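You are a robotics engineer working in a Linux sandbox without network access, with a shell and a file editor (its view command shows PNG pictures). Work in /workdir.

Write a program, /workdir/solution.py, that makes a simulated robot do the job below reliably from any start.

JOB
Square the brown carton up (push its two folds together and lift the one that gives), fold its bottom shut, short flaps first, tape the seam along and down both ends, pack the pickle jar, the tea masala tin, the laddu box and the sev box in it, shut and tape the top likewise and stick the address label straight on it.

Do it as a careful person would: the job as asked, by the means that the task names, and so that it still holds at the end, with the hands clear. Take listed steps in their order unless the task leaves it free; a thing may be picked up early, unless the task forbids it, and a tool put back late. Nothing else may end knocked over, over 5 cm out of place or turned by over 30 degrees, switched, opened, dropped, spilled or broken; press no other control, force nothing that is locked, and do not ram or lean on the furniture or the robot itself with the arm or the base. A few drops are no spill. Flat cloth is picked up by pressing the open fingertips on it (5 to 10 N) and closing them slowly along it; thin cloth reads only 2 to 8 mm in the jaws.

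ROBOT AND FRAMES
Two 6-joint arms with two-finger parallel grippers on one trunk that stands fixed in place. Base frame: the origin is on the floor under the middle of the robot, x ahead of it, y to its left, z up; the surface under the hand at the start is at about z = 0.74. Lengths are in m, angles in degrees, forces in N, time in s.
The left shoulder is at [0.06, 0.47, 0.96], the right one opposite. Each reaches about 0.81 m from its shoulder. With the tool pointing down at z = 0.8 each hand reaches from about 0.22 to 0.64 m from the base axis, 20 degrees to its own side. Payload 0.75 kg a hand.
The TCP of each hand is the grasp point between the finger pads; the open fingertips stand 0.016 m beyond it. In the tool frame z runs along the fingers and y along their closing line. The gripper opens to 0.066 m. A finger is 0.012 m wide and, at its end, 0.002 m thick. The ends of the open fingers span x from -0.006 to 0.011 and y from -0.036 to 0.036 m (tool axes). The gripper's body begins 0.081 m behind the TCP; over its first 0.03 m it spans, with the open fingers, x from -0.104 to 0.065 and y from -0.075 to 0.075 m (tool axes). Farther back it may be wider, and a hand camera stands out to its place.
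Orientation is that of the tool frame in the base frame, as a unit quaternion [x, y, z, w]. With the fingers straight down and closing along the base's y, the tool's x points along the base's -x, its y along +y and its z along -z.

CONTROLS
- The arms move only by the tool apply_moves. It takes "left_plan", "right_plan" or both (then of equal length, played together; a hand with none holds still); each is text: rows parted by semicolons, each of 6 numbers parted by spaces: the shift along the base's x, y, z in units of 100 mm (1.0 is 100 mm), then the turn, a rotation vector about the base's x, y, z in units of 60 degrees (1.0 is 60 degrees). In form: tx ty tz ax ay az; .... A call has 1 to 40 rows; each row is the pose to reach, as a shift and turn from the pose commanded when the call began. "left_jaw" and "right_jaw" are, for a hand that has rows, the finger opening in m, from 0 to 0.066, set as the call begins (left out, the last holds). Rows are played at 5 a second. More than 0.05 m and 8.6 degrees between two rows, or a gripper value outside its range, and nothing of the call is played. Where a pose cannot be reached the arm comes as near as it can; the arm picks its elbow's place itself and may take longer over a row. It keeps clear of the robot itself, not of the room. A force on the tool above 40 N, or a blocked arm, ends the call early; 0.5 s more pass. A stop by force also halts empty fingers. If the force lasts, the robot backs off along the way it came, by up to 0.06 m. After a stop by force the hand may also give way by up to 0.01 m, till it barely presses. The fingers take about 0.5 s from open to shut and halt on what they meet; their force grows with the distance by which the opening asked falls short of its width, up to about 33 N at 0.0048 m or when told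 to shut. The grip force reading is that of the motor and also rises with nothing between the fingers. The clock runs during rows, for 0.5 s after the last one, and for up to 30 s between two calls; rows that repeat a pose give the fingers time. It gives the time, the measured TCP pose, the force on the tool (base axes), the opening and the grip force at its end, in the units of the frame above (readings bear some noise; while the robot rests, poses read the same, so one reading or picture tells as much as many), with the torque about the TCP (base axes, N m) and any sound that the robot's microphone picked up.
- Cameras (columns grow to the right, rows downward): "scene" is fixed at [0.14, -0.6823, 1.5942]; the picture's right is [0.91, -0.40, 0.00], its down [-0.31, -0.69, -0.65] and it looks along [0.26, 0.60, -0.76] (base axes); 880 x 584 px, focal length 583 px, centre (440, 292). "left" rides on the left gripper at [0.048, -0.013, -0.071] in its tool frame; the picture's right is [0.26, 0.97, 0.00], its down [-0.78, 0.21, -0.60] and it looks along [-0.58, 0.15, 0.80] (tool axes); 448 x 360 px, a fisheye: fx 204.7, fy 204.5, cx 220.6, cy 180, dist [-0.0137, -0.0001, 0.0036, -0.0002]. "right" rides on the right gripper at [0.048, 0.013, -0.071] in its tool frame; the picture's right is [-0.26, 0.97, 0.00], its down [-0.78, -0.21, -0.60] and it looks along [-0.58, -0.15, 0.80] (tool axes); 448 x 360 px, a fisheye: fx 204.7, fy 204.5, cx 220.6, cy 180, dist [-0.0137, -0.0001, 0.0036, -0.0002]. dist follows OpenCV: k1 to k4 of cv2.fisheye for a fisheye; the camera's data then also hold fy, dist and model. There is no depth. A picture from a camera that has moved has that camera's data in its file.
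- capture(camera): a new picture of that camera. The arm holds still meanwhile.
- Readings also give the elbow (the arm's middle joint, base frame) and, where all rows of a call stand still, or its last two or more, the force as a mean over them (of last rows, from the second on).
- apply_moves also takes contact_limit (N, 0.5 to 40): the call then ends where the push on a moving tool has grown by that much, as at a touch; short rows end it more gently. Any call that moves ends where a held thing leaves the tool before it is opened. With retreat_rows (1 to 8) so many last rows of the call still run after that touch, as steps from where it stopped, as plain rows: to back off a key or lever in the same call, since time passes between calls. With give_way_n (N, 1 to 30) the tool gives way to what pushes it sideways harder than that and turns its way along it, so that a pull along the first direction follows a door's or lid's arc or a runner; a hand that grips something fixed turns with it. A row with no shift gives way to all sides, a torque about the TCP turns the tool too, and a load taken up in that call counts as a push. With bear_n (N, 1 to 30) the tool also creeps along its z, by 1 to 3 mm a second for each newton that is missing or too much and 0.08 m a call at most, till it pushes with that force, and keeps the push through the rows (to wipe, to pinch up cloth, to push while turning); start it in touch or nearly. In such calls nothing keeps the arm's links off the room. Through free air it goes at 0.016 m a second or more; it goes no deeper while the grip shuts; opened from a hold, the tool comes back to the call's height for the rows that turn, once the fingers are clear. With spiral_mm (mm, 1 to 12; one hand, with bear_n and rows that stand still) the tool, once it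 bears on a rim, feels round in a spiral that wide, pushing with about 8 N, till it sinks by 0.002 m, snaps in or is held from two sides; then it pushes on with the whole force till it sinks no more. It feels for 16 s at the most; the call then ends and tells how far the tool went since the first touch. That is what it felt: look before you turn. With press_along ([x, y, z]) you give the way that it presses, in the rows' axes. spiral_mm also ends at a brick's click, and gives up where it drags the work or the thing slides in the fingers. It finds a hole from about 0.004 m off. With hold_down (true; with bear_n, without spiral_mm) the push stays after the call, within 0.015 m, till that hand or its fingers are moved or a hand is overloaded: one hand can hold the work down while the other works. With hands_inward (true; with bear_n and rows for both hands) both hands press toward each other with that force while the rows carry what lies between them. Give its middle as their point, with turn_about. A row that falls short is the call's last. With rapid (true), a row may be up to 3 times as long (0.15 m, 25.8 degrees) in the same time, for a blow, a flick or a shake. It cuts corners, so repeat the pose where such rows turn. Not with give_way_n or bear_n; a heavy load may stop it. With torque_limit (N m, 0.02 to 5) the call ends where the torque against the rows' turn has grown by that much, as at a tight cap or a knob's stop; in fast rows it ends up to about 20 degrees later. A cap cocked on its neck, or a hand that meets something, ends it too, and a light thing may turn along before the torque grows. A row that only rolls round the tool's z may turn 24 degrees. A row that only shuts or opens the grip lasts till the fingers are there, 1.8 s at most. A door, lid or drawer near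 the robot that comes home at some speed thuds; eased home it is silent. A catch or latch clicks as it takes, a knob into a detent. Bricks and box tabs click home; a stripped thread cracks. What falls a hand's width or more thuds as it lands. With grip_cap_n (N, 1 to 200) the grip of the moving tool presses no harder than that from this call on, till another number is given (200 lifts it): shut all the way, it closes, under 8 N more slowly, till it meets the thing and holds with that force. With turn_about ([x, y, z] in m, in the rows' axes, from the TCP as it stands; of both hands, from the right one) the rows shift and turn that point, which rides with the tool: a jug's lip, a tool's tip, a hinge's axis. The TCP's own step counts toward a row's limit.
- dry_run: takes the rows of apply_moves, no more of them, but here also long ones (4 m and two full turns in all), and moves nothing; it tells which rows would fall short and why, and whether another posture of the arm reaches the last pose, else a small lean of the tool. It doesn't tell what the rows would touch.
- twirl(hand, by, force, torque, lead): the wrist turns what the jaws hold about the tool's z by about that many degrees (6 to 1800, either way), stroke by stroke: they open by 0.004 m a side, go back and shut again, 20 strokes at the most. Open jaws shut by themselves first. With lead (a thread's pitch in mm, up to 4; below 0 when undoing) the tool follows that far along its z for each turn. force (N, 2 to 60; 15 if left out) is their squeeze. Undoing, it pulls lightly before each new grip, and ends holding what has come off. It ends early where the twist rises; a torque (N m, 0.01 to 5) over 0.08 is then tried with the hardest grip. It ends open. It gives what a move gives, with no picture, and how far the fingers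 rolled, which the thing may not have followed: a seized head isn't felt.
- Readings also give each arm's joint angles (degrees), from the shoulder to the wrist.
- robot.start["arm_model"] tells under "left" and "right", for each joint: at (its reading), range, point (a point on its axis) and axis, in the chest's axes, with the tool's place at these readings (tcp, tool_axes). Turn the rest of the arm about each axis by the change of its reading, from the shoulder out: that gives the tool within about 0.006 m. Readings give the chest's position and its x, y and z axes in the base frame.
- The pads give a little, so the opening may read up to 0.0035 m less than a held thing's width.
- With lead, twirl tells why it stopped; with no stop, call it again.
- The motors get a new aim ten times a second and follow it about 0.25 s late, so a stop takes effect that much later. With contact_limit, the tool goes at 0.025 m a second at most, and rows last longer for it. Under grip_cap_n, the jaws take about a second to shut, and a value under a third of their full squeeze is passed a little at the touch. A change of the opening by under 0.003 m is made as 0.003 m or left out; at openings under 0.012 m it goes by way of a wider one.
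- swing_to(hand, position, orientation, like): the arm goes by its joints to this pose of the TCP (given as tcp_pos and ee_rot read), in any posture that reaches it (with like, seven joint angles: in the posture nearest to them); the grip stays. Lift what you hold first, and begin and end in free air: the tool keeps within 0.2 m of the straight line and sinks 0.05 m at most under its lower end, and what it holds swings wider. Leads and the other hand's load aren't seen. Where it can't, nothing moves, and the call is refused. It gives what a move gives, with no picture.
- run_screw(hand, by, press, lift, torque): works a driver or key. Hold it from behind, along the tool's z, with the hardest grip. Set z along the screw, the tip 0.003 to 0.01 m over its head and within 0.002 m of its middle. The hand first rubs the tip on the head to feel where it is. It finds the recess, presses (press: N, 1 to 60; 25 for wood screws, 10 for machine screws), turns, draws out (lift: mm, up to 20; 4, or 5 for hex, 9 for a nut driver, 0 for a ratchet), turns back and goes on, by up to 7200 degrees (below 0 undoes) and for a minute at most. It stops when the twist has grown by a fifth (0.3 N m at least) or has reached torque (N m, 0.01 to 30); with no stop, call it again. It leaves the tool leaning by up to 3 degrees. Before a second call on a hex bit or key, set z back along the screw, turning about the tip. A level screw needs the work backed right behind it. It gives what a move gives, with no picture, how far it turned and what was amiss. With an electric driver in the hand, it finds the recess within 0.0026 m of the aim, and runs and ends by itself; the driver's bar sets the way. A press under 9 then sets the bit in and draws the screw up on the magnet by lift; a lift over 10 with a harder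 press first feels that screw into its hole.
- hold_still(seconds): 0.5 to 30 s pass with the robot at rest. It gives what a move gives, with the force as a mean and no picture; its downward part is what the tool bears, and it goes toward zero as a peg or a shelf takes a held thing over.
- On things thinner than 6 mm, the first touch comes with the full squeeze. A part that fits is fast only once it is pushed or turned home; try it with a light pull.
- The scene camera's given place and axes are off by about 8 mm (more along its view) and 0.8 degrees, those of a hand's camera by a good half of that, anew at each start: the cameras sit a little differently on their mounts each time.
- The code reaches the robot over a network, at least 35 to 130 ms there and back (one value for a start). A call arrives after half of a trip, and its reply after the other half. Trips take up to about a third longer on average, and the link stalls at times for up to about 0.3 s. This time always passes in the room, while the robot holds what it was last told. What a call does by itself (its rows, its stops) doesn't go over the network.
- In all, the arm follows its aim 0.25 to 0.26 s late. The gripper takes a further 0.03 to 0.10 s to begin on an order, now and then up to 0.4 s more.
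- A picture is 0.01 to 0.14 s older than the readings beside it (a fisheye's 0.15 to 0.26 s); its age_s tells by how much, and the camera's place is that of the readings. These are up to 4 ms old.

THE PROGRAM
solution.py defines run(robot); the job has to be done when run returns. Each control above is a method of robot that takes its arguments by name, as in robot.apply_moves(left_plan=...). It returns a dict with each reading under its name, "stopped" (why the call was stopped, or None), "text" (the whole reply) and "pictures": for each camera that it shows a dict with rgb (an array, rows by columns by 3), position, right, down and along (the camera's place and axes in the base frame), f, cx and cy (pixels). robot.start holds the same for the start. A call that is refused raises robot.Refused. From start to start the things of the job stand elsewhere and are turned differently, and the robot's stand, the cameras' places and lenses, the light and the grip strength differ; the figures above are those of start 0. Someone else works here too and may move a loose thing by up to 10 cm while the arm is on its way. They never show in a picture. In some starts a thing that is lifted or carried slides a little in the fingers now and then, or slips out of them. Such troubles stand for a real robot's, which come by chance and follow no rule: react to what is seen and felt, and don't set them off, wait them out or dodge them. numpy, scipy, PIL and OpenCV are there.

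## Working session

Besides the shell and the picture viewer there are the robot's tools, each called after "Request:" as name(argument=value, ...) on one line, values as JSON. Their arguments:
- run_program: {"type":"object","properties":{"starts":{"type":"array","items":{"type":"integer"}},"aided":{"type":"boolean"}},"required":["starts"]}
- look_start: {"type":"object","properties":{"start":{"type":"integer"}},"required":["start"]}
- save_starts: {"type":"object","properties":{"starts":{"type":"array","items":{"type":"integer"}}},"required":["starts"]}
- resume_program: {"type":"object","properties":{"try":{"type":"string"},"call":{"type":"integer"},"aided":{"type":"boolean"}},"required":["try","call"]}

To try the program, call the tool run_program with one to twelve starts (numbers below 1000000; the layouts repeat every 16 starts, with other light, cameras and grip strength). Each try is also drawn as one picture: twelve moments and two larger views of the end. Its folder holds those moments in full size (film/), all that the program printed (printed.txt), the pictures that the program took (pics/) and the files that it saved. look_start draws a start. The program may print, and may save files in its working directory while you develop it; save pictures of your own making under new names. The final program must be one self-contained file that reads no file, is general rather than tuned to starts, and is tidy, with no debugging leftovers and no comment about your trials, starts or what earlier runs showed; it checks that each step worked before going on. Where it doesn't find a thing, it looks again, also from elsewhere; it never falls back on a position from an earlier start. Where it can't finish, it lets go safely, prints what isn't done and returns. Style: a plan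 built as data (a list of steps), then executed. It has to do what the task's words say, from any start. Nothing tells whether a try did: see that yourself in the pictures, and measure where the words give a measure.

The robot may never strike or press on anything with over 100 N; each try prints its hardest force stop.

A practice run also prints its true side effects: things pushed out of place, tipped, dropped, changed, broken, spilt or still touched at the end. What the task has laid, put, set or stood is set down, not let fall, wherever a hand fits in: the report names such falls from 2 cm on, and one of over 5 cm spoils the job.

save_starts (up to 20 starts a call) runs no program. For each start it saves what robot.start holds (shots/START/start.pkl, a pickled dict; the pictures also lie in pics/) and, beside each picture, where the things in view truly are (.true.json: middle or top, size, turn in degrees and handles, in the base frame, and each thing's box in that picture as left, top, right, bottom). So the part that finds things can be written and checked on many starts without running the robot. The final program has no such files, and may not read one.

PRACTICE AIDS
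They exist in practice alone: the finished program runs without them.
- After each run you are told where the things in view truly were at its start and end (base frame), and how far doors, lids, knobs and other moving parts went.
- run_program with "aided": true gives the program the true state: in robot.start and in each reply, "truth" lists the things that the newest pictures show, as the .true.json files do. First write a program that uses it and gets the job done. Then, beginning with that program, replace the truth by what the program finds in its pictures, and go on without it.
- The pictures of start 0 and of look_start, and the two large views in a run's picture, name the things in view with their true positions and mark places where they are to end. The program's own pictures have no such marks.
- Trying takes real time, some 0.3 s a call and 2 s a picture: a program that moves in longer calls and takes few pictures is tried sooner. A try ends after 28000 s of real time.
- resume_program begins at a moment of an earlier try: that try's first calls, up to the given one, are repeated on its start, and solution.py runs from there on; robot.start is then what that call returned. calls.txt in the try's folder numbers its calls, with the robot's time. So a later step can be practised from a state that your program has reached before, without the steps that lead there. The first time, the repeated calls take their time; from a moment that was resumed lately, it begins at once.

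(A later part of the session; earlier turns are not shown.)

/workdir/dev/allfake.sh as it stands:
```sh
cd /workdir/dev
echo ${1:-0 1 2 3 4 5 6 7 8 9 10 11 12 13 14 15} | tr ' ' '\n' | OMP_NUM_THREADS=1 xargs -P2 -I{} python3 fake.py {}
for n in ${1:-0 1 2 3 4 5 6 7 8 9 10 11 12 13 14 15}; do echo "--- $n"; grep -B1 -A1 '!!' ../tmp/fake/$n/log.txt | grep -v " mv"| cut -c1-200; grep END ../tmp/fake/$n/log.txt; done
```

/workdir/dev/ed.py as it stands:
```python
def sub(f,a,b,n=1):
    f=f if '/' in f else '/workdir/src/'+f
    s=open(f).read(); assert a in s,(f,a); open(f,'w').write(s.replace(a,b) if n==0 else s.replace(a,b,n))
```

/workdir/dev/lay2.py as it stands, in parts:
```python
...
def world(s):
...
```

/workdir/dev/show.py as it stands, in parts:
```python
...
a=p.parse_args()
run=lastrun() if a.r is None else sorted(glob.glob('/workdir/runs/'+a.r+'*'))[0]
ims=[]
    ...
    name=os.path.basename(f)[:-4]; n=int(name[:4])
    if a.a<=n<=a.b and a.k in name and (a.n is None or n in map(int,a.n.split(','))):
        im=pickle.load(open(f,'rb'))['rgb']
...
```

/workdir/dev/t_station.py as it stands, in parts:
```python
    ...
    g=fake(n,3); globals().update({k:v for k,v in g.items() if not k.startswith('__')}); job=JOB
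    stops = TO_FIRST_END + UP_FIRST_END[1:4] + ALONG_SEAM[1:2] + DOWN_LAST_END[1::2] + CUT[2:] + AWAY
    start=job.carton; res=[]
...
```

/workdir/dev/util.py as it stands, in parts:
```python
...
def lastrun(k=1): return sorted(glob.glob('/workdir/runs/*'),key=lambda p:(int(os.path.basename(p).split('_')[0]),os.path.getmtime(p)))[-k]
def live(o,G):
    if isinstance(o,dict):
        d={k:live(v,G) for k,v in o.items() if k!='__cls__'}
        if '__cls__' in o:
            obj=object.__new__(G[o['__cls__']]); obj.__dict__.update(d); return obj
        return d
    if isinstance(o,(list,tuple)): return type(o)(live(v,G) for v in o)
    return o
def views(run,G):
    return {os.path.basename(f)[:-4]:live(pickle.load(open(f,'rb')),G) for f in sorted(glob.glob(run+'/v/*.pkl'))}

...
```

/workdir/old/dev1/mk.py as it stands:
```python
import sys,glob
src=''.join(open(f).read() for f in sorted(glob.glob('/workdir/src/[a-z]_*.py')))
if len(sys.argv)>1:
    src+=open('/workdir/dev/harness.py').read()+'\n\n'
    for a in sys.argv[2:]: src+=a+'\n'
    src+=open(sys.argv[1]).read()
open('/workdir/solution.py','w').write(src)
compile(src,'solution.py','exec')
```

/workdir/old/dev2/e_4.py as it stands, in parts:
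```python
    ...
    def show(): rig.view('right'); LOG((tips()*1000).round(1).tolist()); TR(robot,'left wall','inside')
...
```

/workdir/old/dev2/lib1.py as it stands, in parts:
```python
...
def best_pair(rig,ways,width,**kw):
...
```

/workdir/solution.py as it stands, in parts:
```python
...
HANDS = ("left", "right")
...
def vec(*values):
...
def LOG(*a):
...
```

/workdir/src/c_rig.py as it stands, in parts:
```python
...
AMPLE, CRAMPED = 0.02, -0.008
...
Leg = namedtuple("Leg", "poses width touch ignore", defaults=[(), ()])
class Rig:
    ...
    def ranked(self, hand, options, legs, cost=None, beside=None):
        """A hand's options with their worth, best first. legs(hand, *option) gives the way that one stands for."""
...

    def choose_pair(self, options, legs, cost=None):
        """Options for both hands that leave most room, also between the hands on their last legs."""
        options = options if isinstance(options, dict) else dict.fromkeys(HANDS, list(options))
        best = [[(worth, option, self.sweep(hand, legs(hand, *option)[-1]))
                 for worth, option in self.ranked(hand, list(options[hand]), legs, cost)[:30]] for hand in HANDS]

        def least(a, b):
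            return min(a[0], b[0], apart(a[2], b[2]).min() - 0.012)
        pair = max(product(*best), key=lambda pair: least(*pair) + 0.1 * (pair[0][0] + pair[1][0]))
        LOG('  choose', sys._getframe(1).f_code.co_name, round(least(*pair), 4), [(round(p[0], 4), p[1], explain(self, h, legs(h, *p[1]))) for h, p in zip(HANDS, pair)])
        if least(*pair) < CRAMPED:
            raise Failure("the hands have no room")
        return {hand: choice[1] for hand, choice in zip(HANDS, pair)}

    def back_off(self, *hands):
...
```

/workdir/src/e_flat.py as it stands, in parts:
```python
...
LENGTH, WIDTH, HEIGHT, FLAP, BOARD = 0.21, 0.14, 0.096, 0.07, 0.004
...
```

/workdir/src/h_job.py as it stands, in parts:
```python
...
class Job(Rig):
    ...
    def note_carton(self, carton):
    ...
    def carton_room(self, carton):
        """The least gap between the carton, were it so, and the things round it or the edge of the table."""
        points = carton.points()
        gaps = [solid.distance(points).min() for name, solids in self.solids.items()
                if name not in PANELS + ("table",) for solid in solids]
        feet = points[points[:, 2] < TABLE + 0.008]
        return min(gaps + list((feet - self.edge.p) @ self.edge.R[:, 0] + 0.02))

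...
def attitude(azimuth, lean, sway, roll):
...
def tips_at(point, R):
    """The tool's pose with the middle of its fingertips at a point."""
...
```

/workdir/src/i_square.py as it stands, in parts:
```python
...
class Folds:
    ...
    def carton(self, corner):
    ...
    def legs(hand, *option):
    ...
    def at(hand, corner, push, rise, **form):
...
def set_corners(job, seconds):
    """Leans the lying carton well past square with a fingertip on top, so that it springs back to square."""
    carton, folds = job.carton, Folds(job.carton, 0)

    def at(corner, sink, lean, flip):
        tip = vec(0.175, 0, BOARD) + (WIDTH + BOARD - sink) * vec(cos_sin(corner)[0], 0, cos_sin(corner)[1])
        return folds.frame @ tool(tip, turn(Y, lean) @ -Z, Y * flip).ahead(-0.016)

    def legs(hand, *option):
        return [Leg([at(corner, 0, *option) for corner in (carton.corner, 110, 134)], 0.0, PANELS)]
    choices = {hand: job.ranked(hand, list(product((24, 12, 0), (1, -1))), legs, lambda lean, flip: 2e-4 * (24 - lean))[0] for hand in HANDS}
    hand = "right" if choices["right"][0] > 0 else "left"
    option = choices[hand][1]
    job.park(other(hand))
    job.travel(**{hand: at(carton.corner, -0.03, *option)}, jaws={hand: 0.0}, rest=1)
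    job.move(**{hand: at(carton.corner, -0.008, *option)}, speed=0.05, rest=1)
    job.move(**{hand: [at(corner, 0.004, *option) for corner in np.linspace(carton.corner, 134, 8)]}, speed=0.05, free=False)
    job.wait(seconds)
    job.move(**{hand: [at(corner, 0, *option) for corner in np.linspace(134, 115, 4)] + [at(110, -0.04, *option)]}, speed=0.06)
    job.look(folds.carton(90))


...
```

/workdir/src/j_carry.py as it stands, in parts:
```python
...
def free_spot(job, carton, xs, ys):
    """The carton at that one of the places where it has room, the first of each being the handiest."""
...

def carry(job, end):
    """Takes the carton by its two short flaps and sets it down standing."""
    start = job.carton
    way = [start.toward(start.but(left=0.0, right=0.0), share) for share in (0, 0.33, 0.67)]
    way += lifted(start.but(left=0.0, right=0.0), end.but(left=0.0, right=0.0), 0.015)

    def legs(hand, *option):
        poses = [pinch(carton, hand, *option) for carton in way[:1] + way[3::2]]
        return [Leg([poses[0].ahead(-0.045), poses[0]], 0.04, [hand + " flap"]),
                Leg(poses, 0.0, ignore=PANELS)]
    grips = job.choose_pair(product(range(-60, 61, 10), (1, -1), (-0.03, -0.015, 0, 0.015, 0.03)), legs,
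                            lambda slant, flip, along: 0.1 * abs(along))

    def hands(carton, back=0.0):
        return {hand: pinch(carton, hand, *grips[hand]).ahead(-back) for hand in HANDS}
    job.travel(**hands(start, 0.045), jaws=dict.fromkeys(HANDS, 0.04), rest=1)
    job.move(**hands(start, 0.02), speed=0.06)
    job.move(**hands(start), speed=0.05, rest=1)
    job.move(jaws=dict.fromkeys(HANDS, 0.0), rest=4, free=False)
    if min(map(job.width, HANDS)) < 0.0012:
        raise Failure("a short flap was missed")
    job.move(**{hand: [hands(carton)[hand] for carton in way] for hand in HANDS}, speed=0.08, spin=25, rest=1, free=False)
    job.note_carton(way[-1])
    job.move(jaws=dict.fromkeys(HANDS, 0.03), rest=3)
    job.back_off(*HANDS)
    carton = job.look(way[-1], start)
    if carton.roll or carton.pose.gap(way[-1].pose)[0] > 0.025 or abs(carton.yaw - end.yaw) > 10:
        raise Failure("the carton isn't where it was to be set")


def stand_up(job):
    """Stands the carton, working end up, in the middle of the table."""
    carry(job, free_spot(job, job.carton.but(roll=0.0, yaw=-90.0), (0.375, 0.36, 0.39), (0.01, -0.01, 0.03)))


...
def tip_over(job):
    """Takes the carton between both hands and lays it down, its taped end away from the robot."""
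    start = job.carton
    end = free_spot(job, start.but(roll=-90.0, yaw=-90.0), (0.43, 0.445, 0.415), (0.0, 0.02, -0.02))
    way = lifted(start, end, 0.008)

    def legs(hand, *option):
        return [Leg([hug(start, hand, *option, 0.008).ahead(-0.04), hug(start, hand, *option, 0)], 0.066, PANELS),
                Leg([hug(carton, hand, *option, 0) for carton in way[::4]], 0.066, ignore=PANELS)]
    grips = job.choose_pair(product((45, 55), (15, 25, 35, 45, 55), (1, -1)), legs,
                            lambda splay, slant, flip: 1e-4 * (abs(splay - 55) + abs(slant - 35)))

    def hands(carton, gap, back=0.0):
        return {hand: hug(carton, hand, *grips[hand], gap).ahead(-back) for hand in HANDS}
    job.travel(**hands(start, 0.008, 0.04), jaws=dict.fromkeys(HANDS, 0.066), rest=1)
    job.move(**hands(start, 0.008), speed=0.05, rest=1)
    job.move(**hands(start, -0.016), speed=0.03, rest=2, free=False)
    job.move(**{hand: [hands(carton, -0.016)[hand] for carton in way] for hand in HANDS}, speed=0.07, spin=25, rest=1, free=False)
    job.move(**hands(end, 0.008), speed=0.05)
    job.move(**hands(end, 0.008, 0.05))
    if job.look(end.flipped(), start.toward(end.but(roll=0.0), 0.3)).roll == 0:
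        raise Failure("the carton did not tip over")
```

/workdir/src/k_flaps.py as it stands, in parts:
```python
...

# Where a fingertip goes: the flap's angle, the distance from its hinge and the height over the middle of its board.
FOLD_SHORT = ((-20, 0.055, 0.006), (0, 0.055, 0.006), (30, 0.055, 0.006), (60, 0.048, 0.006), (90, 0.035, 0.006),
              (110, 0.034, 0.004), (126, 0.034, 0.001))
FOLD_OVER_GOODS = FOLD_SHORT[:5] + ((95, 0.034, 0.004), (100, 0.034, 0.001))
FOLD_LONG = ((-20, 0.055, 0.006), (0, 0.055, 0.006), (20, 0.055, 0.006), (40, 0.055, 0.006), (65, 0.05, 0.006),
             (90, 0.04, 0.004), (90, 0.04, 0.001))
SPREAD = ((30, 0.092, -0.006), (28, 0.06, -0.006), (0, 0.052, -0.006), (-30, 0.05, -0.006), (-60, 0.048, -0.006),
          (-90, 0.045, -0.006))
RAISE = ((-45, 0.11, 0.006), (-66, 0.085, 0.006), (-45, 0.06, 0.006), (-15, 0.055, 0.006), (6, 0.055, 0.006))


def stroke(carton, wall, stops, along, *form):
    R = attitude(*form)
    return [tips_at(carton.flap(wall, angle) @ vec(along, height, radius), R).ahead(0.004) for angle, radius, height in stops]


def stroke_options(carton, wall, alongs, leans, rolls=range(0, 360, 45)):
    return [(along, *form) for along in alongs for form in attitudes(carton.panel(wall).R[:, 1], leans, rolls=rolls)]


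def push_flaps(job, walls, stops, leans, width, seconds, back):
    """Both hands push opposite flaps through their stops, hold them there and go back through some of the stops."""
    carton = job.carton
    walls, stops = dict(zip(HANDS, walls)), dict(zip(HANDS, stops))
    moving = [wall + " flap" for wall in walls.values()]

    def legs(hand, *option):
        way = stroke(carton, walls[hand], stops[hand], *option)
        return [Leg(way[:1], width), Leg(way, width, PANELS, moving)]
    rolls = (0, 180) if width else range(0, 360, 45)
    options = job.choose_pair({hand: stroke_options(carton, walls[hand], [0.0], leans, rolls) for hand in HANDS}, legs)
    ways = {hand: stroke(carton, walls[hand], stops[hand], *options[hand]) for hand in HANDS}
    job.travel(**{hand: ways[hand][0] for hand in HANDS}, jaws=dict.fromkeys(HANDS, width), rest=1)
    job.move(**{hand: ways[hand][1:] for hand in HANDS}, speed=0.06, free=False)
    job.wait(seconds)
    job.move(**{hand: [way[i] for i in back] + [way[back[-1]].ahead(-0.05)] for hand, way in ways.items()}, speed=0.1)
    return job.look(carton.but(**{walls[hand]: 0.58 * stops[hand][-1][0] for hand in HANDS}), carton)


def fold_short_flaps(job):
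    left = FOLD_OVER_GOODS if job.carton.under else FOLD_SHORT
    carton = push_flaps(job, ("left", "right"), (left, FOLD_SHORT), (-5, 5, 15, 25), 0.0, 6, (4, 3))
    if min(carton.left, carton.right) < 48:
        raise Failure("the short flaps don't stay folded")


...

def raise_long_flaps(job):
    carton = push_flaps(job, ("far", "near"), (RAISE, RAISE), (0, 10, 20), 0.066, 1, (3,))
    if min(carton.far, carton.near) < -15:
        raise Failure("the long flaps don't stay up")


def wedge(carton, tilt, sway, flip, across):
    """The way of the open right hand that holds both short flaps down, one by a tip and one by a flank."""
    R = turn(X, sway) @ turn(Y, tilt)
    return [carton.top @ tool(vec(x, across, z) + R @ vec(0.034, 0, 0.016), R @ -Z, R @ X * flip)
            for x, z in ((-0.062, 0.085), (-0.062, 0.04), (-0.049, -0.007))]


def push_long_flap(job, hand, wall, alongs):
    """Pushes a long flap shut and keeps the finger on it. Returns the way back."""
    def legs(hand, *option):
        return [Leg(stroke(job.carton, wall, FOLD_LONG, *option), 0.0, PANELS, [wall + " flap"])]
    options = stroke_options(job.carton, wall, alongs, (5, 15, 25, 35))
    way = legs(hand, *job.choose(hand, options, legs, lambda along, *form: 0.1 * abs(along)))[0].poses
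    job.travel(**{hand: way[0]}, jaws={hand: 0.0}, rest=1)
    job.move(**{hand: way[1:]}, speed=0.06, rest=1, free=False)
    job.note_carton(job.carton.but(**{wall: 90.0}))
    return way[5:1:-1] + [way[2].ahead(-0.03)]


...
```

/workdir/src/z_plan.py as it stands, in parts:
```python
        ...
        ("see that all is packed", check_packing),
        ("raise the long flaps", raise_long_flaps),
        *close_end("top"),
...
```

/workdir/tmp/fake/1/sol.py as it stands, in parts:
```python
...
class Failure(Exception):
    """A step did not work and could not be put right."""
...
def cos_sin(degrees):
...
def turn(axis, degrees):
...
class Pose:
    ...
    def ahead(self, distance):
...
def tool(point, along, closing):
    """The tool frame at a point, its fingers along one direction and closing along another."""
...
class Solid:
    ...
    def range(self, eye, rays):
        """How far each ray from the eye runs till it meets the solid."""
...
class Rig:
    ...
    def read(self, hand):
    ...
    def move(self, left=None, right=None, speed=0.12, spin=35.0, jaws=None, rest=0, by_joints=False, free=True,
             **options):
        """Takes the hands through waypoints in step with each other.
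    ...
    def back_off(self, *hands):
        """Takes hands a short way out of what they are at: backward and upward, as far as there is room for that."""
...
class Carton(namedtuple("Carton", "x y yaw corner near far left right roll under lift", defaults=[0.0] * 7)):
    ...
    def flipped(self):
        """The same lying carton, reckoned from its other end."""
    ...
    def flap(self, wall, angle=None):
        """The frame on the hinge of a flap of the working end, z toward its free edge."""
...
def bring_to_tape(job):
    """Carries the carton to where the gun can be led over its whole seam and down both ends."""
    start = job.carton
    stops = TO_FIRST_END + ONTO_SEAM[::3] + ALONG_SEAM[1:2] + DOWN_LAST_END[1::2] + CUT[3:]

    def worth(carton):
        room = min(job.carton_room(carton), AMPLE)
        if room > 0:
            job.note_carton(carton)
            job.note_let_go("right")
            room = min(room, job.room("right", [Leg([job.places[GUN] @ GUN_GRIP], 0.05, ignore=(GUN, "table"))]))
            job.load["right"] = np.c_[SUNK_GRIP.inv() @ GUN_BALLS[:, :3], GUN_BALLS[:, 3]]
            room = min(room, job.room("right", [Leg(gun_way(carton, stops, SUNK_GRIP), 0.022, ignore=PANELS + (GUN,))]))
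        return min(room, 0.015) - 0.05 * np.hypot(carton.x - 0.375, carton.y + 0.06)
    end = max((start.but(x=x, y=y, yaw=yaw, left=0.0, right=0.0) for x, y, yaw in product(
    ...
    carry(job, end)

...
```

```bash
cd /workdir/dev; python3 - <<'E'
from lay2 import *
for s in range(16):
    T=world(s)
    print(s,' '.join('%s %.3f,%.3f/%d'%(n[:3],*T[n]['centre'][:2],T[n]['yaw']) for n in ('pickle jar','tea masala tin','laddu box','sev box','yellow tray') if n in T))
E
grep -v " mv\|vantage" ../tmp/fake/3/log.txt | cut -c1-220 | tail -n 8;  grep -v " mv\|vantage" ../tmp/fake/1/log.txt | cut -c1-220 | tail -n 12
```

```text
0 pic 0.554,0.392/-71 tea 0.573,0.298/-85 lad 0.453,0.372/-76 sev 0.472,0.278/-76 yel 0.510,0.334/-79
1 pic 0.530,0.464/-54 tea 0.576,0.379/-68 lad 0.440,0.415/-59 sev 0.486,0.330/-59 yel 0.505,0.395/-62
2 pic 0.377,0.381/110 tea 0.356,0.474/96 lad 0.477,0.402/105 sev 0.457,0.496/105 yel 0.420,0.439/102
3 pic 0.368,0.274/53 tea 0.436,0.341/39 lad 0.440,0.200/48 sev 0.509,0.268/48 yel 0.441,0.268/45
4 pic 0.462,0.375/-164 tea 0.367,0.362/-178 lad 0.449,0.477/-169 sev 0.354,0.464/-169 yel 0.408,0.423/-172
5 pic 0.531,0.226/168 tea 0.441,0.259/154 lad 0.567,0.322/163 sev 0.477,0.356/163 yel 0.505,0.294/160
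6 pic 0.489,0.381/59 tea 0.549,0.456/45 lad 0.570,0.317/54 sev 0.629,0.392/54
7 pic 0.452,0.307/174 tea 0.359,0.331/160 lad 0.477,0.407/169 sev 0.384,0.431/169 yel 0.419,0.372/166
8 pic 0.429,0.327/140 tea 0.365,0.398/126 lad 0.506,0.395/135 sev 0.442,0.467/135 yel 0.438,0.399/132
9 pic 0.431,0.287/123 tea 0.391,0.375/109 lad 0.525,0.331/118 sev 0.484,0.418/118 yel 0.461,0.354/115
10 pic 0.533,0.308/-97 tea 0.508,0.215/-111 lad 0.433,0.335/-102 sev 0.408,0.242/-102 yel 0.467,0.276/-105
11 pic 0.337,0.314/38 tea 0.421,0.362/24 lad 0.388,0.225/33 sev 0.472,0.272/33 yel 0.406,0.290/30
12 pic 0.468,0.466/-11 tea 0.559,0.435/-25 lad 0.434,0.369/-16 sev 0.525,0.337/-16 yel 0.495,0.399/-19
13 pic 0.524,0.267/-152 tea 0.434,0.234/-166 lad 0.489,0.364/-157 sev 0.399,0.331/-157 yel 0.460,0.303/-160
14 pic 0.480,0.287/162 tea 0.394,0.330/148 lad 0.526,0.379/157 sev 0.440,0.422/157 yel 0.462,0.357/154
15 pic 0.413,0.255/124 tea 0.370,0.341/110 lad 0.505,0.300/119 sev 0.463,0.387/119 yel 0.441,0.322/116
== 12 pack the pickle jar [145] sim 306 real 23
  choose pack left 0.0007 (0, 0, 180) <2 L1@1 ball11 left flap>
== 13 pack the tea masala tin [162] sim 329 real 24
  choose pack left -0.0008 (345, 0, 180) <0 L1@1 ball11 left flap>
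== 14 pack the laddu box [178] sim 352 real 25
  choose pack left -0.0136 (0, 0, 180) <-12 L0@1 ball19 left flap>
!! [180] attempt 0 Failure('the left hand has no room') [('pack', 1732), ('choose', 482)]
STOPPED at 14 pack the laddu box
  choose pack left 0.0007 (0, 0, 180) <2 L1@1 ball11 left flap>
== 13 pack the tea masala tin [162] sim 334 real 23
  choose pack left -0.0008 (0, 0, 180) <0 L1@1 ball11 left flap>
== 14 pack the laddu box [178] sim 364 real 24
  choose pack left -0.0005 (180, 0, 180) <1 L1@1 ball3 right flap>
== 15 pack the sev box [194] sim 387 real 24
  choose pack left 0.0132 (180, 0, 180) 
== 16 see that all is packed [210] sim 411 real 25
== 17 raise the long flaps [213] sim 414 real 25
  choose push_flaps -0.1011 [((-0.1011), (0.0, (3.508354649267438e-15), 0, 30, 0), '<-1 L0 reach@0>'), ((0.0188), (0.0, (-180.0), 0, 30, 180), '')]
!! [213] attempt 0 Failure('the hands have no room') [('raise_long_flaps', 1493), ('push_flaps', 1470), ('choose_pair', 496)]
STOPPED at 17 raise the long flaps
```

```bash
cd /workdir/dev; python3 - <<'E'
from ed import sub
sub('j_carry.py','for carton in way[::4]], 0.066','for carton in way[::2]], 0.066')
sub('j_carry.py','''    """Stands the carton, working end up, in the middle of the table."""
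    carry(job, free_spot(job, job.carton.but(roll=0.0, yaw=-90.0), (0.375, 0.36, 0.39), (0.01, -0.01, 0.03)))
''','''    """Stands the carton, working end up, in the middle of the table, but not so far left as to overhang the goods."""
    y = np.clip(min(job.places[name].p[1] for name in GOODS) - 0.225, -0.04, 0.01)
    end = free_spot(job, job.carton.but(roll=0.0, yaw=-90.0), (0.375, 0.36, 0.39), (y, y - 0.02, y + 0.02))
    if job.carton.roll and carrying(job, end)[0] < 0.003:
        carry(job, lying_spot(job, job.carton))
    carry(job, end)
''')
sub('j_carry.py','''def carry(job, end):
    """Takes the carton by its two short flaps and sets it down standing."""
    start''','''def lying_spot(job, carton):
    return free_spot(job, carton.but(yaw=-90.0), (0.435, 0.45, 0.42), (0.0, 0.02, -0.02))


def carrying(job, end):
    """The room that the hands have to carry the carton by its short flaps, their grips and the carton's way."""
    start''')
sub('j_carry.py','''    grips = job.choose_pair(product(range(-60, 61, 10), (1, -1), (-0.03, -0.015, 0, 0.015, 0.03)), legs,
                            lambda slant, flip, along: 0.1 * abs(along))
''','''    options = product(range(-70, 71, 10), (1, -1), (-0.03, -0.015, 0, 0.015, 0.03))
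    return *job.best_pair(options, legs, lambda slant, flip, along: 0.1 * abs(along)), way


def carry(job, end):
    """Takes the carton by its two short flaps and sets it down elsewhere."""
    start = job.carton
    room, grips, way = carrying(job, end)
    if room < CRAMPED:
        raise Failure("the hands have no room to carry the carton")
''')
sub('j_carry.py','if carton.roll or carton','if carton.roll != end.roll or carton')
sub('j_carry.py','end = free_spot(job, start.but(roll=-90.0, yaw=-90.0), (0.43, 0.445, 0.415), (0.0, 0.02, -0.02))','end = lying_spot(job, start.but(roll=-90.0))')
sub('c_rig.py','''    def choose_pair(self, options, legs, cost=None):
        """Options for both hands that leave most room, also between the hands on their last legs."""''','''    def best_pair(self, options, legs, cost=None):
        """The most room that both hands can have, also between them on their last legs, and the options that give it."""''')
sub('c_rig.py','''        if least(*pair) < CRAMPED:
            raise Failure("the hands have no room")
        return {hand: choice[1] for hand, choice in zip(HANDS, pair)}
''','''        return least(*pair), {hand: choice[1] for hand, choice in zip(HANDS, pair)}

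    def choose_pair(self, options, legs, cost=None):
        room, pair = self.best_pair(options, legs, cost)
        if room < CRAMPED:
            raise Failure("the hands have no room")
        return pair
''')
sub('c_rig.py',"LOG('  choose', sys._getframe(1).f_code.co_name, round(least","LOG('  choose', sys._getframe(2).f_code.co_name, round(least")
sub('k_flaps.py','''stroke_options(carton, walls[hand], [0.0], leans, rolls) for hand in HANDS}, legs)''','''stroke_options(carton, walls[hand], alongs, leans, rolls) for hand in HANDS}, legs,
                              lambda along, *form: 0.2 * abs(along))''')
sub('k_flaps.py','''    rolls = (0, 180) if width else range(0, 360, 45)
''','''    rolls = (0, 180) if width else range(0, 360, 45)
    alongs = (-0.02, 0.0, 0.02) if "far" in walls.values() else [0.0]
''')
sub('k_flaps.py','(RAISE, RAISE), (0, 10, 20)','(RAISE, RAISE), (-15, -5, 5, 15)')
sub('i_square.py','''    def at(corner, sink, lean, flip):
        tip = vec(0.175, 0, BOARD) + (WIDTH + BOARD - sink) * vec(cos_sin(corner)[0], 0, cos_sin(corner)[1])
        return folds.frame @ tool(tip, turn(Y, lean) @ -Z, Y * flip).ahead(-0.016)
''','''    def at(corner, sink, lean, sway, flip):
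        tip = vec(0.175, 0, BOARD) + (WIDTH + BOARD - sink) * vec(cos_sin(corner)[0], 0, cos_sin(corner)[1])
        return folds.frame @ tool(tip, turn(X, sway) @ turn(Y, lean) @ -Z, Y * flip).ahead(-0.016)
''')
sub('i_square.py','''[Leg([at(corner, 0, *option) for corner in (carton.corner, 110, 134)], 0.0, PANELS)]
    choices = {hand: job.ranked(hand, list(product((24, 12, 0), (1, -1))), legs, lambda lean, flip: 2e-4 * (24 - lean))[0] for hand in HANDS}''','''[Leg([at(*place, *option) for place in ((carton.corner, -0.03), (110, -0.04), (134, 0))], 0.0, PANELS)]
    options = list(product((24, 12, 36, 0), (0, 15, 30), (1, -1)))
    choices = {hand: job.ranked(hand, options, legs, lambda lean, sway, flip: 2e-4 * (abs(lean - 24) + sway))[0] for hand in HANDS}
    LOG('  corners', choices)''')
E
time bash allfake.sh
```

```text
--- 0
  choose carry -0.1033 [((0.003), (40, 1, 0), '<5 L1 joints [ 23.  37.  49.  25.  62. -17.]..[ 48.  52.  86.  54. 110.  86.]>'), ((-0.1033), (-50, 1, -0.015), '<-577 L1 joints [  25.   53.   11.  -20.
!! [220] attempt 0 Failure('the hands have no room to carry the carton') [('bring_to_tape', 1633), ('carry', 1399)]
STOPPED at 18 bring the carton to the tape gun for its top
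--- 1
   path left [ 21.  76.  11.  64. 118.  16.] -0.0009
!! [127] attempt 0 Failure("the left arm can't follow its path") [('tip_over', 1455), ('move', 416), ('_paced', 586)]
STOPPED at 8 tip the carton over
--- 2
   path left [ 58.  65.  11. -30. 100. -10.] 0.0
!! [27] attempt 0 Failure("the left arm can't follow its path") [('square_up', 1354), ('set_corners', 1341), ('travel', 523), ('move', 416), ('_paced', 586)]
STOPPED at 2 square the carton up
--- 3
   path left [ 21.  76.  11.  64. 118.  16.] -0.0009
!! [127] attempt 0 Failure("the left arm can't follow its path") [('tip_over', 1455), ('move', 416), ('_paced', 586)]
STOPPED at 8 tip the carton over
--- 4
   path left [ 21.  76.  11.  64. 118.  16.] -0.0009
!! [127] attempt 0 Failure("the left arm can't follow its path") [('tip_over', 1455), ('move', 416), ('_paced', 586)]
STOPPED at 8 tip the carton over
--- 5
   path left [ 21.  76.  11.  64. 118.  16.] -0.0009
!! [127] attempt 0 Failure("the left arm can't follow its path") [('tip_over', 1455), ('move', 416), ('_paced', 586)]
STOPPED at 8 tip the carton over
--- 6
  choose carry -0.1018 [((0.0042), (40, 1, 0), ''), ((-0.1018), (-50, 1, 0), '<-574 L1 joints [  25.   53.   11.  -27.  102. -170.]..[ 41.  74.  67.  54. 146. 177.]>')]
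!! [230] attempt 0 Failure('the hands have no room to carry the carton') [('bring_to_tape', 1633), ('carry', 1399)]
STOPPED at 18 bring the carton to the tape gun for its top
--- 7
   path left [ 21.  76.  11.  64. 118.  16.] -0.0009
!! [127] attempt 0 Failure("the left arm can't follow its path") [('tip_over', 1455), ('move', 416), ('_paced', 586)]
STOPPED at 8 tip the carton over
--- 8
   path left [ 21.  76.  11.  64. 118.  16.] -0.0009
!! [127] attempt 0 Failure("the left arm can't follow its path") [('tip_over', 1455), ('move', 416), ('_paced', 586)]
STOPPED at 8 tip the carton over
--- 9
   path left [ 21.  76.  11.  64. 118.  16.] -0.0009
!! [127] attempt 0 Failure("the left arm can't follow its path") [('tip_over', 1455), ('move', 416), ('_paced', 586)]
STOPPED at 8 tip the carton over
--- 10
   path left [ 21.  76.  11.  64. 118.  16.] -0.0009
!! [127] attempt 0 Failure("the left arm can't follow its path") [('tip_over', 1455), ('move', 416), ('_paced', 586)]
STOPPED at 8 tip the carton over
--- 11
   path left [ 21.  76.  11.  64. 118.  16.] -0.0009
!! [117] attempt 0 Failure("the left arm can't follow its path") [('tip_over', 1455), ('move', 416), ('_paced', 586)]
STOPPED at 8 tip the carton over
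--- 12
  choose carry -0.1033 [((0.0031), (40, 1, 0), '<5 L1 joints [ 23.  23.  49.  25.  50. -17.]..[ 49.  52. 101.  54. 110.  81.]>'), ((-0.1033), (-50, 1, -0.015), '<-578 L1 joints [  25.   53.   11.  -18
!! [220] attempt 0 Failure('the hands have no room to carry the carton') [('bring_to_tape', 1633), ('carry', 1399)]
STOPPED at 18 bring the carton to the tape gun for its top
--- 13
   path left [ 21.  76.  11.  64. 118.  16.] -0.0009
!! [127] attempt 0 Failure("the left arm can't follow its path") [('tip_over', 1455), ('move', 416), ('_paced', 586)]
STOPPED at 8 tip the carton over
--- 14
   path right [ 61.  48.  11. -23.  90.  10.] -0.0005
!! [105] attempt 0 Failure("the right arm can't follow its path") [('tape_seam', 1710), ('lead', 1679), ('move', 416), ('_paced', 586)]
STOPPED at 7 tape the bottom
--- 15
   path left [ 21.  76.  11.  64. 118.  16.] -0.0009
!! [127] attempt 0 Failure("the left arm can't follow its path") [('tip_over', 1455), ('move', 416), ('_paced', 586)]
STOPPED at 8 tip the carton over
real	3m13.410s
user	6m5.510s
sys	0m1.544s
```

```bash
cd /workdir/dev; python3 - <<'E'
from ed import sub
sub('j_carry.py','''    job.move(**hands(end, 0.008, 0.05))
''','''    job.note_carton(end.flipped())
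    job.back_off(*HANDS)
''')
sub('j_carry.py','(0.435, 0.45, 0.42)','(0.43, 0.445, 0.415)')
s=open('/workdir/src/k_flaps.py').read()
a=s.index('# Where a fingertip'); b=s.index('def stroke_options')
s=s[:a]+'''# Where a fingertip goes: the flap's angle, the distance from its hinge and the height over the middle of its board.
RAISE = ((0, 0.055, 0.006), (15, 0.055, 0.006))
FOLD_SHORT = RAISE + ((35, 0.055, 0.006), (60, 0.048, 0.006), (90, 0.035, 0.006), (110, 0.034, 0.004), (126, 0.034, 0.001))
FOLD_OVER_GOODS = FOLD_SHORT[:5] + ((95, 0.034, 0.004), (100, 0.034, 0.001))
FOLD_LONG = RAISE + ((40, 0.055, 0.006), (65, 0.05, 0.006), (90, 0.04, 0.004), (90, 0.04, 0.001))
SPREAD = ((30, 0.092, -0.006), (28, 0.06, -0.006), (0, 0.052, -0.006), (-30, 0.05, -0.006), (-60, 0.048, -0.006),
          (-90, 0.045, -0.006))


def stroke(carton, wall, stops, along, *form):
    """A hand's way through stops. One that folds a flap inward starts just outside its free edge."""
    if stops[0] == RAISE[0]:
        c, s = cos_sin(min(getattr(carton, wall), 0))
        stops = ((0, 0.05 * c, 0.024 - FLAP * s),) + stops
    R = attitude(*form)
    return [tips_at(carton.flap(wall, angle) @ vec(along, height, radius), R).ahead(0.004) for angle, radius, height in stops]


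'''+s[b:]
a=s.index('def raise_long_flaps'); b=s.index('def wedge')
s=s[:a]+'''def raise_short_flaps(job):
    carton = push_flaps(job, ("left", "right"), (RAISE, RAISE), (0, 10, 20, 30), 0.066, 2, (0,))
    if min(carton.left, carton.right) < -28:
        raise Failure("the short flaps don't stay up")


'''+s[b:]
s=s.replace("0.0, 6, (4, 3))","0.0, 6, (5, 4))").replace("way[5:1:-1] + [way[2].ahead(-0.03)]","way[5:1:-1] + [way[2].ahead(-0.03)]")
open('/workdir/src/k_flaps.py','w').write(s)
sub('z_plan.py','("raise the long flaps", raise_long_flaps)','("raise the short flaps", raise_short_flaps)')
E
grep corners ../tmp/fake/2/log.txt; grep station ../tmp/fake/*/log.txt; time bash allfake.sh "1 0 12 14"
```

```text
  corners {'left': ((-0.12994782308610908), (0, 30, 1)), 'right': ((-7.725556689200039e-06), (12, 30, -1))}
!! [27] attempt 0 Failure("the left arm can't follow its path") [('square_up', 1354), ('set_corners', 1341), ('travel', 523), ('move', 416), ('_paced', 586)]
../tmp/fake/0/log.txt:  station [  0.42  -0.11 -38.  ] 0.0116
../tmp/fake/0/log.txt:  station [  0.42  -0.07 -32.  ] 0.0127
../tmp/fake/1/log.txt:  station [  0.39  -0.07 -32.  ] 0.0141
../tmp/fake/10/log.txt:  station [  0.375  -0.07  -32.   ] 0.0145
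../tmp/fake/11/log.txt:  station [  0.375  -0.07  -32.   ] 0.0145
../tmp/fake/12/log.txt:  station [  0.36  -0.03 -26.  ] 0.0079
../tmp/fake/12/log.txt:  station [  0.375  -0.01  -26.   ] 0.0057
../tmp/fake/13/log.txt:  station [  0.39  -0.07 -32.  ] 0.0103
../tmp/fake/14/log.txt:  station [  0.42   0.03 -50.  ] -0.0307
../tmp/fake/15/log.txt:  station [  0.375  -0.07  -32.   ] 0.0145
../tmp/fake/3/log.txt:  station [  0.375  -0.07  -32.   ] 0.0145
../tmp/fake/4/log.txt:  station [  0.375  -0.07  -32.   ] 0.0145
../tmp/fake/5/log.txt:  station [  0.375  -0.07  -32.   ] 0.0145
../tmp/fake/6/log.txt:  station [  0.42  -0.11 -38.  ] 0.0071
../tmp/fake/6/log.txt:  station [  0.42  -0.11 -26.  ] 0.0049
../tmp/fake/7/log.txt:  station [  0.375  -0.07  -32.   ] 0.0145
../tmp/fake/8/log.txt:  station [  0.375  -0.07  -26.   ] 0.0144
../tmp/fake/9/log.txt:  station [  0.39  -0.07 -32.  ] 0.0141
--- 1
  choose fold_long_flaps -0.1113 [((-0.1113), (-15, 1, -0.04), '<-11 L1 joints [ 34.  35.  25. -40.  55. -32.]..[69. 65. 88. 67. 99. 29.]>'), ((0.0192), (24, 10, -1, -0.02), '')]
!! [247] attempt 0 Failure('the hands have no room') [('fold_long_flaps', 1558), ('choose_pair', 500)]
STOPPED at 20 fold the top's long flaps
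--- 0
  choose fold_long_flaps -0.1021 [((-0.1021), (15, -1, -0.06), '<-543 L1 joints [  32.   61.   11.  -28.   97. -162.]..[ 63.  73.  42.  50. 127. 170.]>'), ((0.0192), (24, 10, -1, -0.02), '')]
!! [237] attempt 0 Failure('the hands have no room') [('fold_long_flaps', 1558), ('choose_pair', 500)]
STOPPED at 20 fold the top's long flaps
--- 12
  choose fold_long_flaps -0.015 [((0.0054), (0, 1, -0.08), ''), ((-0.0049), (28, 30, -1, -0.01), '<-4 L0@2 ball36 near flap>')]
!! [237] attempt 0 Failure('the hands have no room') [('fold_long_flaps', 1558), ('choose_pair', 500)]
STOPPED at 20 fold the top's long flaps
--- 14
   path right [ 61.  48.  11. -23.  90.  10.] -0.0005
!! [105] attempt 0 Failure("the right arm can't follow its path") [('tape_seam', 1713), ('lead', 1682), ('move', 416), ('_paced', 586)]
STOPPED at 7 tape the bottom
real	1m16.089s
user	2m14.157s
sys	0m0.510s
```

```bash
cd /workdir/dev; python3 - <<'E'
from ed import sub
sub('k_flaps.py','''def raise_short_flaps(job):
    carton = push_flaps(job, ("left", "right"), (RAISE, RAISE), (0, 10, 20, 30), 0.066, 2, (0,))
    if min(carton.left, carton.right) < -28:
        raise Failure("the short flaps don't stay up")''','''def raise_flaps(job, *walls):
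    carton = push_flaps(job, walls, (RAISE, RAISE), (-15, -5, 5, 15, 25), 0.066, 2, (1,))
    if min(getattr(carton, wall) for wall in walls) < -28:
        raise Failure("the flaps don't stay up")''')
sub('k_flaps.py','RAISE = ((0, 0.055, 0.006), (15, 0.055, 0.006))','RAISE = ((0, 0.055, 0.006), (8, 0.055, 0.006))')
sub('z_plan.py','("raise the short flaps", raise_short_flaps)','''("raise the long flaps", raise_flaps, "far", "near"),
        ("raise the short flaps", raise_flaps, "left", "right")''')
sub('./t_station.py','stops = TO_FIRST_END + UP_FIRST_END[1:4] + ALONG_SEAM[1:2] + DOWN_LAST_END[1::2] + CUT[2:] + AWAY','stops = TO_FIRST_END + ONTO_SEAM[::3] + ALONG_SEAM[1:2] + DOWN_LAST_END[1::2] + CUT[3:]')
E
python3 lay2.py | head -16; python3 t_station.py 14,2,12
```

```text
0 front - gun 0.488,-0.327/1 label 0.427,-0.499/-95 feed - tray 0.510,0.334/-79 leaf
1 front 0.427,0.050/-91 gun 0.446,-0.280/-7 label 0.382,-0.460/-82 feed - tray 0.505,0.395/-62 leaf
2 front 0.393,0.153/-62 gun 0.444,-0.177/-6 label 0.440,-0.348/-90 feed - tray 0.420,0.439/102 leaf
3 front 0.425,-0.010/-90 gun - label 0.393,-0.495/-90 feed - tray 0.441,0.268/45 leaf
4 front 0.367,0.077/-79 gun - label 0.387,-0.401/-85 feed - tray 0.408,0.423/-172 leaf
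5 front 0.406,0.037/-87 gun 0.447,-0.283/-6 label 0.383,-0.459/-84 feed - tray 0.505,0.294/160 leaf
6 front 0.459,0.052/-99 gun 0.498,-0.280/-3 label 0.452,-0.460/-85 feed - tray - leaf
7 front 0.426,0.040/-96 gun 0.426,-0.295/3 label 0.412,-0.458/-86 feed - tray 0.419,0.372/166 leaf
8 front 0.424,0.090/-90 gun - label 0.393,-0.395/-90 feed - tray 0.438,0.399/132 leaf
9 front 0.376,0.048/-65 gun - label 0.332,-0.454/-100 feed - tray 0.461,0.354/115 leaf
10 front 0.390,-0.073/-72 gun - label 0.412,-0.550/-108 feed - tray 0.467,0.276/-105 leaf
11 front 0.462,-0.070/-82 gun - label 0.421,-0.551/-90 feed - tray 0.406,0.290/30 leaf
12 front 0.432,0.126/-83 gun 0.447,-0.187/0 label 0.380,-0.349/-88 feed - tray 0.495,0.399/-19 leaf
13 front 0.370,-0.014/-75 gun 0.417,-0.345/-4 label 0.402,-0.495/-94 feed - tray 0.460,0.303/-160 leaf 0.696,-0.137/-92
14 front 0.452,0.076/-104 gun - label 0.374,-0.402/-93 feed - tray 0.462,0.357/154 leaf
15 front 0.414,-0.007/-90 gun 0.437,-0.324/1 label 0.390,-0.503/-88 feed - tray 0.441,0.322/116 leaf
14 gun [ 0.5992 -0.2869  0.769 ] edge [0.316 0.34  0.74 ]
2 gun [ 0.579  -0.2415  0.769 ] edge [ 0.248 -0.4    0.74 ]
   [ -0.509   0.405  -0.01  -50.      0.013  -0.012  -0.509  -0.102   5.     -0.174   7.    115.611 153.726]
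   [ -0.511   0.39    0.01  -56.      0.     -0.012  -0.511  -0.162   5.     -0.174   3.    114.603 160.204]
   [ -0.514   0.39   -0.01  -56.      0.     -0.011  -0.514  -0.143   5.     -0.174   3.    115.226 165.71 ]
   [ -0.514   0.42   -0.01  -50.      0.008  -0.007  -0.514  -0.1     5.     -0.174   3.    115.171 150.729]
   [ -0.52    0.405   0.01  -50.      0.013  -0.004  -0.52   -0.12    5.     -0.174   3.    110.957 154.904]
12 gun [ 0.588 -0.237  0.769] edge [ 0.244 -0.068  0.74 ]
   [  0.01    0.36   -0.03  -26.      0.01    0.018   0.011   0.015   1.      0.035   7.     60.943  91.928]
   [  0.004   0.36   -0.05  -26.      0.006   0.004   0.02    0.024   1.      0.035   7.     59.546  90.531]
   [  0.002   0.36   -0.01  -26.      0.01    0.018   0.002   0.006   1.      0.035   7.     62.678  94.313]
   [  0.001   0.36   -0.05  -32.      0.01    0.001   0.003   0.007   4.      0.041   7.     59.73   99.081]
   [  0.001   0.375  -0.03  -26.      0.006   0.018   0.001   0.005   1.      0.048   7.     61.849  90.151]
```

```bash
cd /workdir/dev; python3 - <<'E'
from ed import sub
sub('i_square.py','hand = "right" if choices["right"][0] > 0 else "left"','hand = "right" if choices["right"][0] > CRAMPED else "left"')
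sub('h_job.py','@ self.edge.R[:, 0] + 0.02))','@ self.edge.R[:, 0] + 0.04))')
E
(bash allfake.sh > ../tmp/allfake.txt 2>&1 &) ; python3 mk.py last=1 once=1
```

```text
(no output)
```

Request:
run_program(starts=[1,13], aided=true)

```text
start 1: the program ran to its end; ended at 67 s after 47 calls; force stops 0; side effects: none; picture: runs/059_start1/film.png
truly, at the start (base frame, m): brown carton middle [0.427, 0.05, 0.742], turned -91.0 degrees; pickle jar middle [0.53, 0.464, 0.78], turned -54.0 degrees; brown carton inside top [0.384, 0.051, 0.813], turned -91.0 degrees; tea masala tin middle [0.576, 0.379, 0.779], turned -68.0 degrees; laddu box middle [0.44, 0.415, 0.764], turned -59.0 degrees; sev box middle [0.486, 0.33, 0.766], turned -59.0 degrees; address label middle [0.382, -0.46, 0.815], turned -82.0 degrees; brown carton back bottom flap middle [0.34, -0.088, 0.751], turned to 0.0 degrees (shut 90.0, open 0.0); brown carton front bottom flap middle [0.343, 0.052, 0.742], turned to 0.0 degrees (shut 90.0, open 0.0); brown carton back wall middle [0.424, -0.09, 0.751], turned to 178.0 degrees (shut 90.0, open 0.0); brown carton left bottom flap middle [0.347, 0.087, 0.748], turned to 0.0 degrees (shut 90.0, open 0.0); brown carton left wall middle [0.427, 0.085, 0.748], turned to 2.0 degrees (shut 90.0, open 0.0); brown carton back top flap middle [0.508, -0.091, 0.751], turned to 0.0 degrees (shut 90.0, open 0.0); brown carton front top flap middle [0.51, 0.049, 0.742], turned to 0.0 degrees (shut 90.0, open 0.0); brown carton left top flap middle [0.507, 0.084, 0.748], turned to 0.0 degrees (shut 90.0, open 0.0); yellow tray middle [0.505, 0.395, 0.746], turned -62.0 degrees
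truly, at the end (base frame, m): brown carton middle [0.427, 0.05, 0.742], turned -91.0 degrees; pickle jar middle [0.53, 0.464, 0.78], turned -54.0 degrees; brown carton inside top [0.384, 0.051, 0.813], turned -91.0 degrees; tea masala tin middle [0.576, 0.379, 0.779], turned -68.0 degrees; laddu box middle [0.44, 0.415, 0.764], turned -59.0 degrees; sev box middle [0.486, 0.33, 0.766], turned -59.0 degrees; address label middle [0.382, -0.46, 0.815], turned -82.0 degrees; label feeder middle [0.408, -0.457, 0.777], turned -82.0 degrees; yellow tray middle [0.505, 0.395, 0.746], turned -62.0 degrees; red tape gun middle [0.446, -0.28, 0.769], turned -7.0 degrees; brown carton left wall middle [0.427, 0.085, 0.748], turned to 2.0 degrees (shut 90.0, open 0.0); brown carton left bottom flap middle [0.347, 0.087, 0.748], turned to 0.0 degrees (shut 90.0, open 0.0); brown carton left top flap middle [0.507, 0.084, 0.748], turned to 0.0 degrees (shut 90.0, open 0.0); brown carton right bottom flap middle [0.343, -0.123, 0.744], turned to -0.0 degrees (shut 90.0, open 0.0); brown carton right wall middle [0.423, -0.125, 0.744], turned to 2.0 degrees (shut 90.0, open 0.0); brown carton back bottom flap middle [0.34, -0.088, 0.751], turned to 0.0 degrees (shut 90.0, open 0.0)
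truly, parts that move: brown carton back bottom flap turns from 90 (shut) to 0 (open) degrees: 0 at the start, 0 to 0 on the way, 0 at the end; brown carton front bottom flap turns from 90 (shut) to 0 (open) degrees: 0 at the start, 0 to 0 on the way, 0 at the end; brown carton back wall turns from 90 (shut) to 0 (open) degrees: 178 at the start, 178 to 178 on the way, 178 at the end; brown carton left bottom flap turns from 90 (shut) to 0 (open) degrees: 0 at the start, 0 to 0 on the way, 0 at the end; brown carton left wall turns from 90 (shut) to 0 (open) degrees: 2 at the start, 2 to 2 on the way, 2 at the end; brown carton back top flap turns from 90 (shut) to 0 (open) degrees: 0 at the start, 0 to 0 on the way, 0 at the end; brown carton front top flap turns from 90 (shut) to 0 (open) degrees: 0 at the start, 0 to 0 on the way, 0 at the end; brown carton left top flap turns from 90 (shut) to 0 (open) degrees: 0 at the start, 0 to 0 on the way, 0 at the end

start 13: the program ran to its end; ended at 50 s after 33 calls; force stops 0; side effects: none; picture: runs/059_start13/film.png
truly, at the start (base frame, m): pickle jar middle [0.524, 0.267, 0.78], turned -152.0 degrees; brown carton inside top [0.329, -0.025, 0.813], turned -75.0 degrees; tea masala tin middle [0.434, 0.234, 0.779], turned -166.0 degrees; laddu box middle [0.489, 0.364, 0.764], turned -157.0 degrees; sev box middle [0.399, 0.331, 0.766], turned -157.0 degrees; address label middle [0.402, -0.495, 0.815], turned -94.0 degrees; brown carton back bottom flap middle [0.325, -0.171, 0.751], turned to 0.0 degrees (shut 90.0, open 0.0); brown carton back wall middle [0.406, -0.15, 0.751], turned to 178.0 degrees (shut 90.0, open 0.0); brown carton front bottom flap middle [0.289, -0.036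, 0.742], turned to 0.0 degrees (shut 90.0, open 0.0); brown carton left bottom flap middle [0.284, -0.001, 0.748], turned to 0.0 degrees (shut 90.0, open 0.0); brown carton left wall middle [0.361, 0.02, 0.748], turned to 2.0 degrees (shut 90.0, open 0.0); brown carton back top flap middle [0.487, -0.128, 0.751], turned to 0.0 degrees (shut 90.0, open 0.0); brown carton front top flap middle [0.451, 0.007, 0.742], turned to 0.0 degrees (shut 90.0, open 0.0); brown carton left top flap middle [0.438, 0.04, 0.748], turned to 0.0 degrees (shut 90.0, open 0.0); red tape gun middle [0.417, -0.345, 0.769], turned -4.0 degrees; leaflet middle [0.696, -0.137, 0.873], turned -92.0 degrees
truly, at the end (base frame, m): pickle jar middle [0.524, 0.267, 0.78], turned -152.0 degrees; brown carton inside top [0.329, -0.025, 0.813], turned -75.0 degrees; tea masala tin middle [0.434, 0.234, 0.779], turned -166.0 degrees; laddu box middle [0.489, 0.364, 0.764], turned -157.0 degrees; sev box middle [0.399, 0.331, 0.766], turned -157.0 degrees; address label middle [0.402, -0.495, 0.815], turned -94.0 degrees; brown carton left bottom flap middle [0.284, -0.001, 0.748], turned to 0.0 degrees (shut 90.0, open 0.0); brown carton front bottom flap middle [0.289, -0.036, 0.742], turned to 0.0 degrees (shut 90.0, open 0.0); brown carton left wall middle [0.361, 0.02, 0.748], turned to 2.0 degrees (shut 90.0, open 0.0); brown carton back bottom flap middle [0.325, -0.171, 0.751], turned to 0.0 degrees (shut 90.0, open 0.0); brown carton left top flap middle [0.438, 0.04, 0.748], turned to 0.0 degrees (shut 90.0, open 0.0); brown carton front top flap middle [0.451, 0.007, 0.742], turned to 0.0 degrees (shut 90.0, open 0.0); brown carton back wall middle [0.406, -0.15, 0.751], turned to 178.0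 degrees (shut 90.0, open 0.0); brown carton right bottom flap middle [0.338, -0.204, 0.744], turned to -0.0 degrees (shut 90.0, open 0.0); label feeder middle [0.428, -0.496, 0.777], turned -94.0 degrees; brown carton back top flap middle [0.487, -0.128, 0.751], turned to 0.0 degrees (shut 90.0, open 0.0)
truly, parts that move: brown carton back bottom flap turns from 90 (shut) to 0 (open) degrees: 0 at the start, 0 to 0 on the way, 0 at the end; brown carton back wall turns from 90 (shut) to 0 (open) degrees: 178 at the start, 178 to 178 on the way, 178 at the end; brown carton front bottom flap turns from 90 (shut) to 0 (open) degrees: 0 at the start, 0 to 0 on the way, 0 at the end; brown carton left bottom flap turns from 90 (shut) to 0 (open) degrees: 0 at the start, 0 to 0 on the way, 0 at the end; brown carton left wall turns from 90 (shut) to 0 (open) degrees: 2 at the start, 2 to 2 on the way, 2 at the end; brown carton back top flap turns from 90 (shut) to 0 (open) degrees: 0 at the start, 0 to 0 on the way, 0 at the end; brown carton front top flap turns from 90 (shut) to 0 (open) degrees: 0 at the start, 0 to 0 on the way, 0 at the end; brown carton left top flap turns from 90 (shut) to 0 (open) degrees: 0 at the start, 0 to 0 on the way, 0 at the end
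```

```bash
cd /workdir; for s in 1 13; do grep -v " mv\|vantage" runs/059_start$s/log.txt | cut -c1-260; done; cat tmp/allfake.txt
```

```text
== 0 find the flat carton [0] sim 0 real 0
calibrated [ 0.4247 -0.0137  0.74  ] -90.45154282388847 [3.4 2.7 1.8 1.7 1.2 1.5 0.5 1.8 1.2 2.2 1.7 2.  2.3 1.6] [array([ 0.2248,  0.2997, -0.1825, -2.9043,  2.0592, -0.1096, -0.0007,  0.0022,  0.0035,  0.0072,  0.0111, -0.0002]), array([ 0.5061,  0.0875, -0.
== 1 find the other things [32] sim 49 real 63
  find [34] pickle jar [260. 280.] 0.0 q0.00 0.1s err [-270. -184.] 54.0
  find [36] pickle jar [524. 468.] 11.6 q0.58 0.1s err [-6.  4.] 65.6
  find [38] pickle jar [260. 220.] 0.0 q0.00 0.1s err [-270. -244.] 54.0
  find [40] pickle jar [524. 470.] -9.2 q0.47 0.1s err [-6.  6.] 44.8
  find [34] tea masala tin [566. 386.] 4.0 q0.51 0.1s err [-10.   7.] 72.0
  find [34] laddu box [436. 420.] 122.3 q0.75 0.1s err [-4.  5.] 1.3
  find [34] sev box [260. 160.] 0.0 q0.00 0.1s err [-226. -170.] 59.0
  find [42] sev box [710. 659.] 135.0 q0.00 0.1s err [224. 329.] 14.0
  find [44] sev box [245. 175.] 0.0 q0.00 0.1s err [-241. -155.] 59.0
  find [46] sev box [245. 220.] 0.0 q0.00 0.1s err [-241. -110.] 59.0
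!! [46] attempt 0 Failure("the sev box can't be found") [('survey', 1211), ('find', 1139)]
STOPPED at 1 find the other things
== 0 find the flat carton [0] sim 0 real 0
!! [32] attempt 0 Failure("the flat carton can't be made out") [('calibrate', 1190)]
STOPPED at 0 find the flat carton
```

```bash
cd /workdir/dev; python3 - <<'E'
from ed import sub
sub('./util.py','''    if isinstance(o,dict):
        d=''','''    if isinstance(o,dict):
        if '__carton__' in o: return G['Carton'](*o['__carton__'])
        d=''')
sub('./util.py','''for f in sorted(glob.glob(run+'/v/*.pkl'))}''','''for f in sorted(glob.glob(run+'/v/*.pkl')) if f[:-4].split('_')[-1] in ('left','right','scene')}
def rundir(r):
    """'59_13' -> runs/059_start13"""
    if r is None: return lastrun()
    a=r.split('_'); return sorted(glob.glob('/workdir/runs/%03d_start%s'%(int(a[0]),a[1] if len(a)>1 else '*')))[0]
def getview(run,name,G): return live(pickle.load(open(f'{run}/v/{name}.pkl','rb')),G)
def cases(run,kind,G):
    for f in sorted(glob.glob(f'{run}/v/*_{kind}*.pkl')):
        c=live(pickle.load(open(f,'rb')),G); c['id']=os.path.basename(run).replace('start','')+'/'+os.path.basename(f)[:4]
        c['views']=[getview(run,v,G) for v in c['views']]; yield c''')
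sub('./show.py',"run=lastrun() if a.r is None else sorted(glob.glob('/workdir/runs/'+a.r+'*'))[0]","run=rundir(a.r)")
sub('./show.py',"if a.a<=n<=a.b and","if name[5:] in ('left','right','scene') and a.a<=n<=a.b and")
E
python3 show.py -r 59_13 -c 5 -s 0.8 -o a; python3 show.py -r 59_1 -a 33 -c 4 -s 1 -o b
```

```text
/workdir/runs/059_start13 17
/workdir/runs/059_start1 8
```

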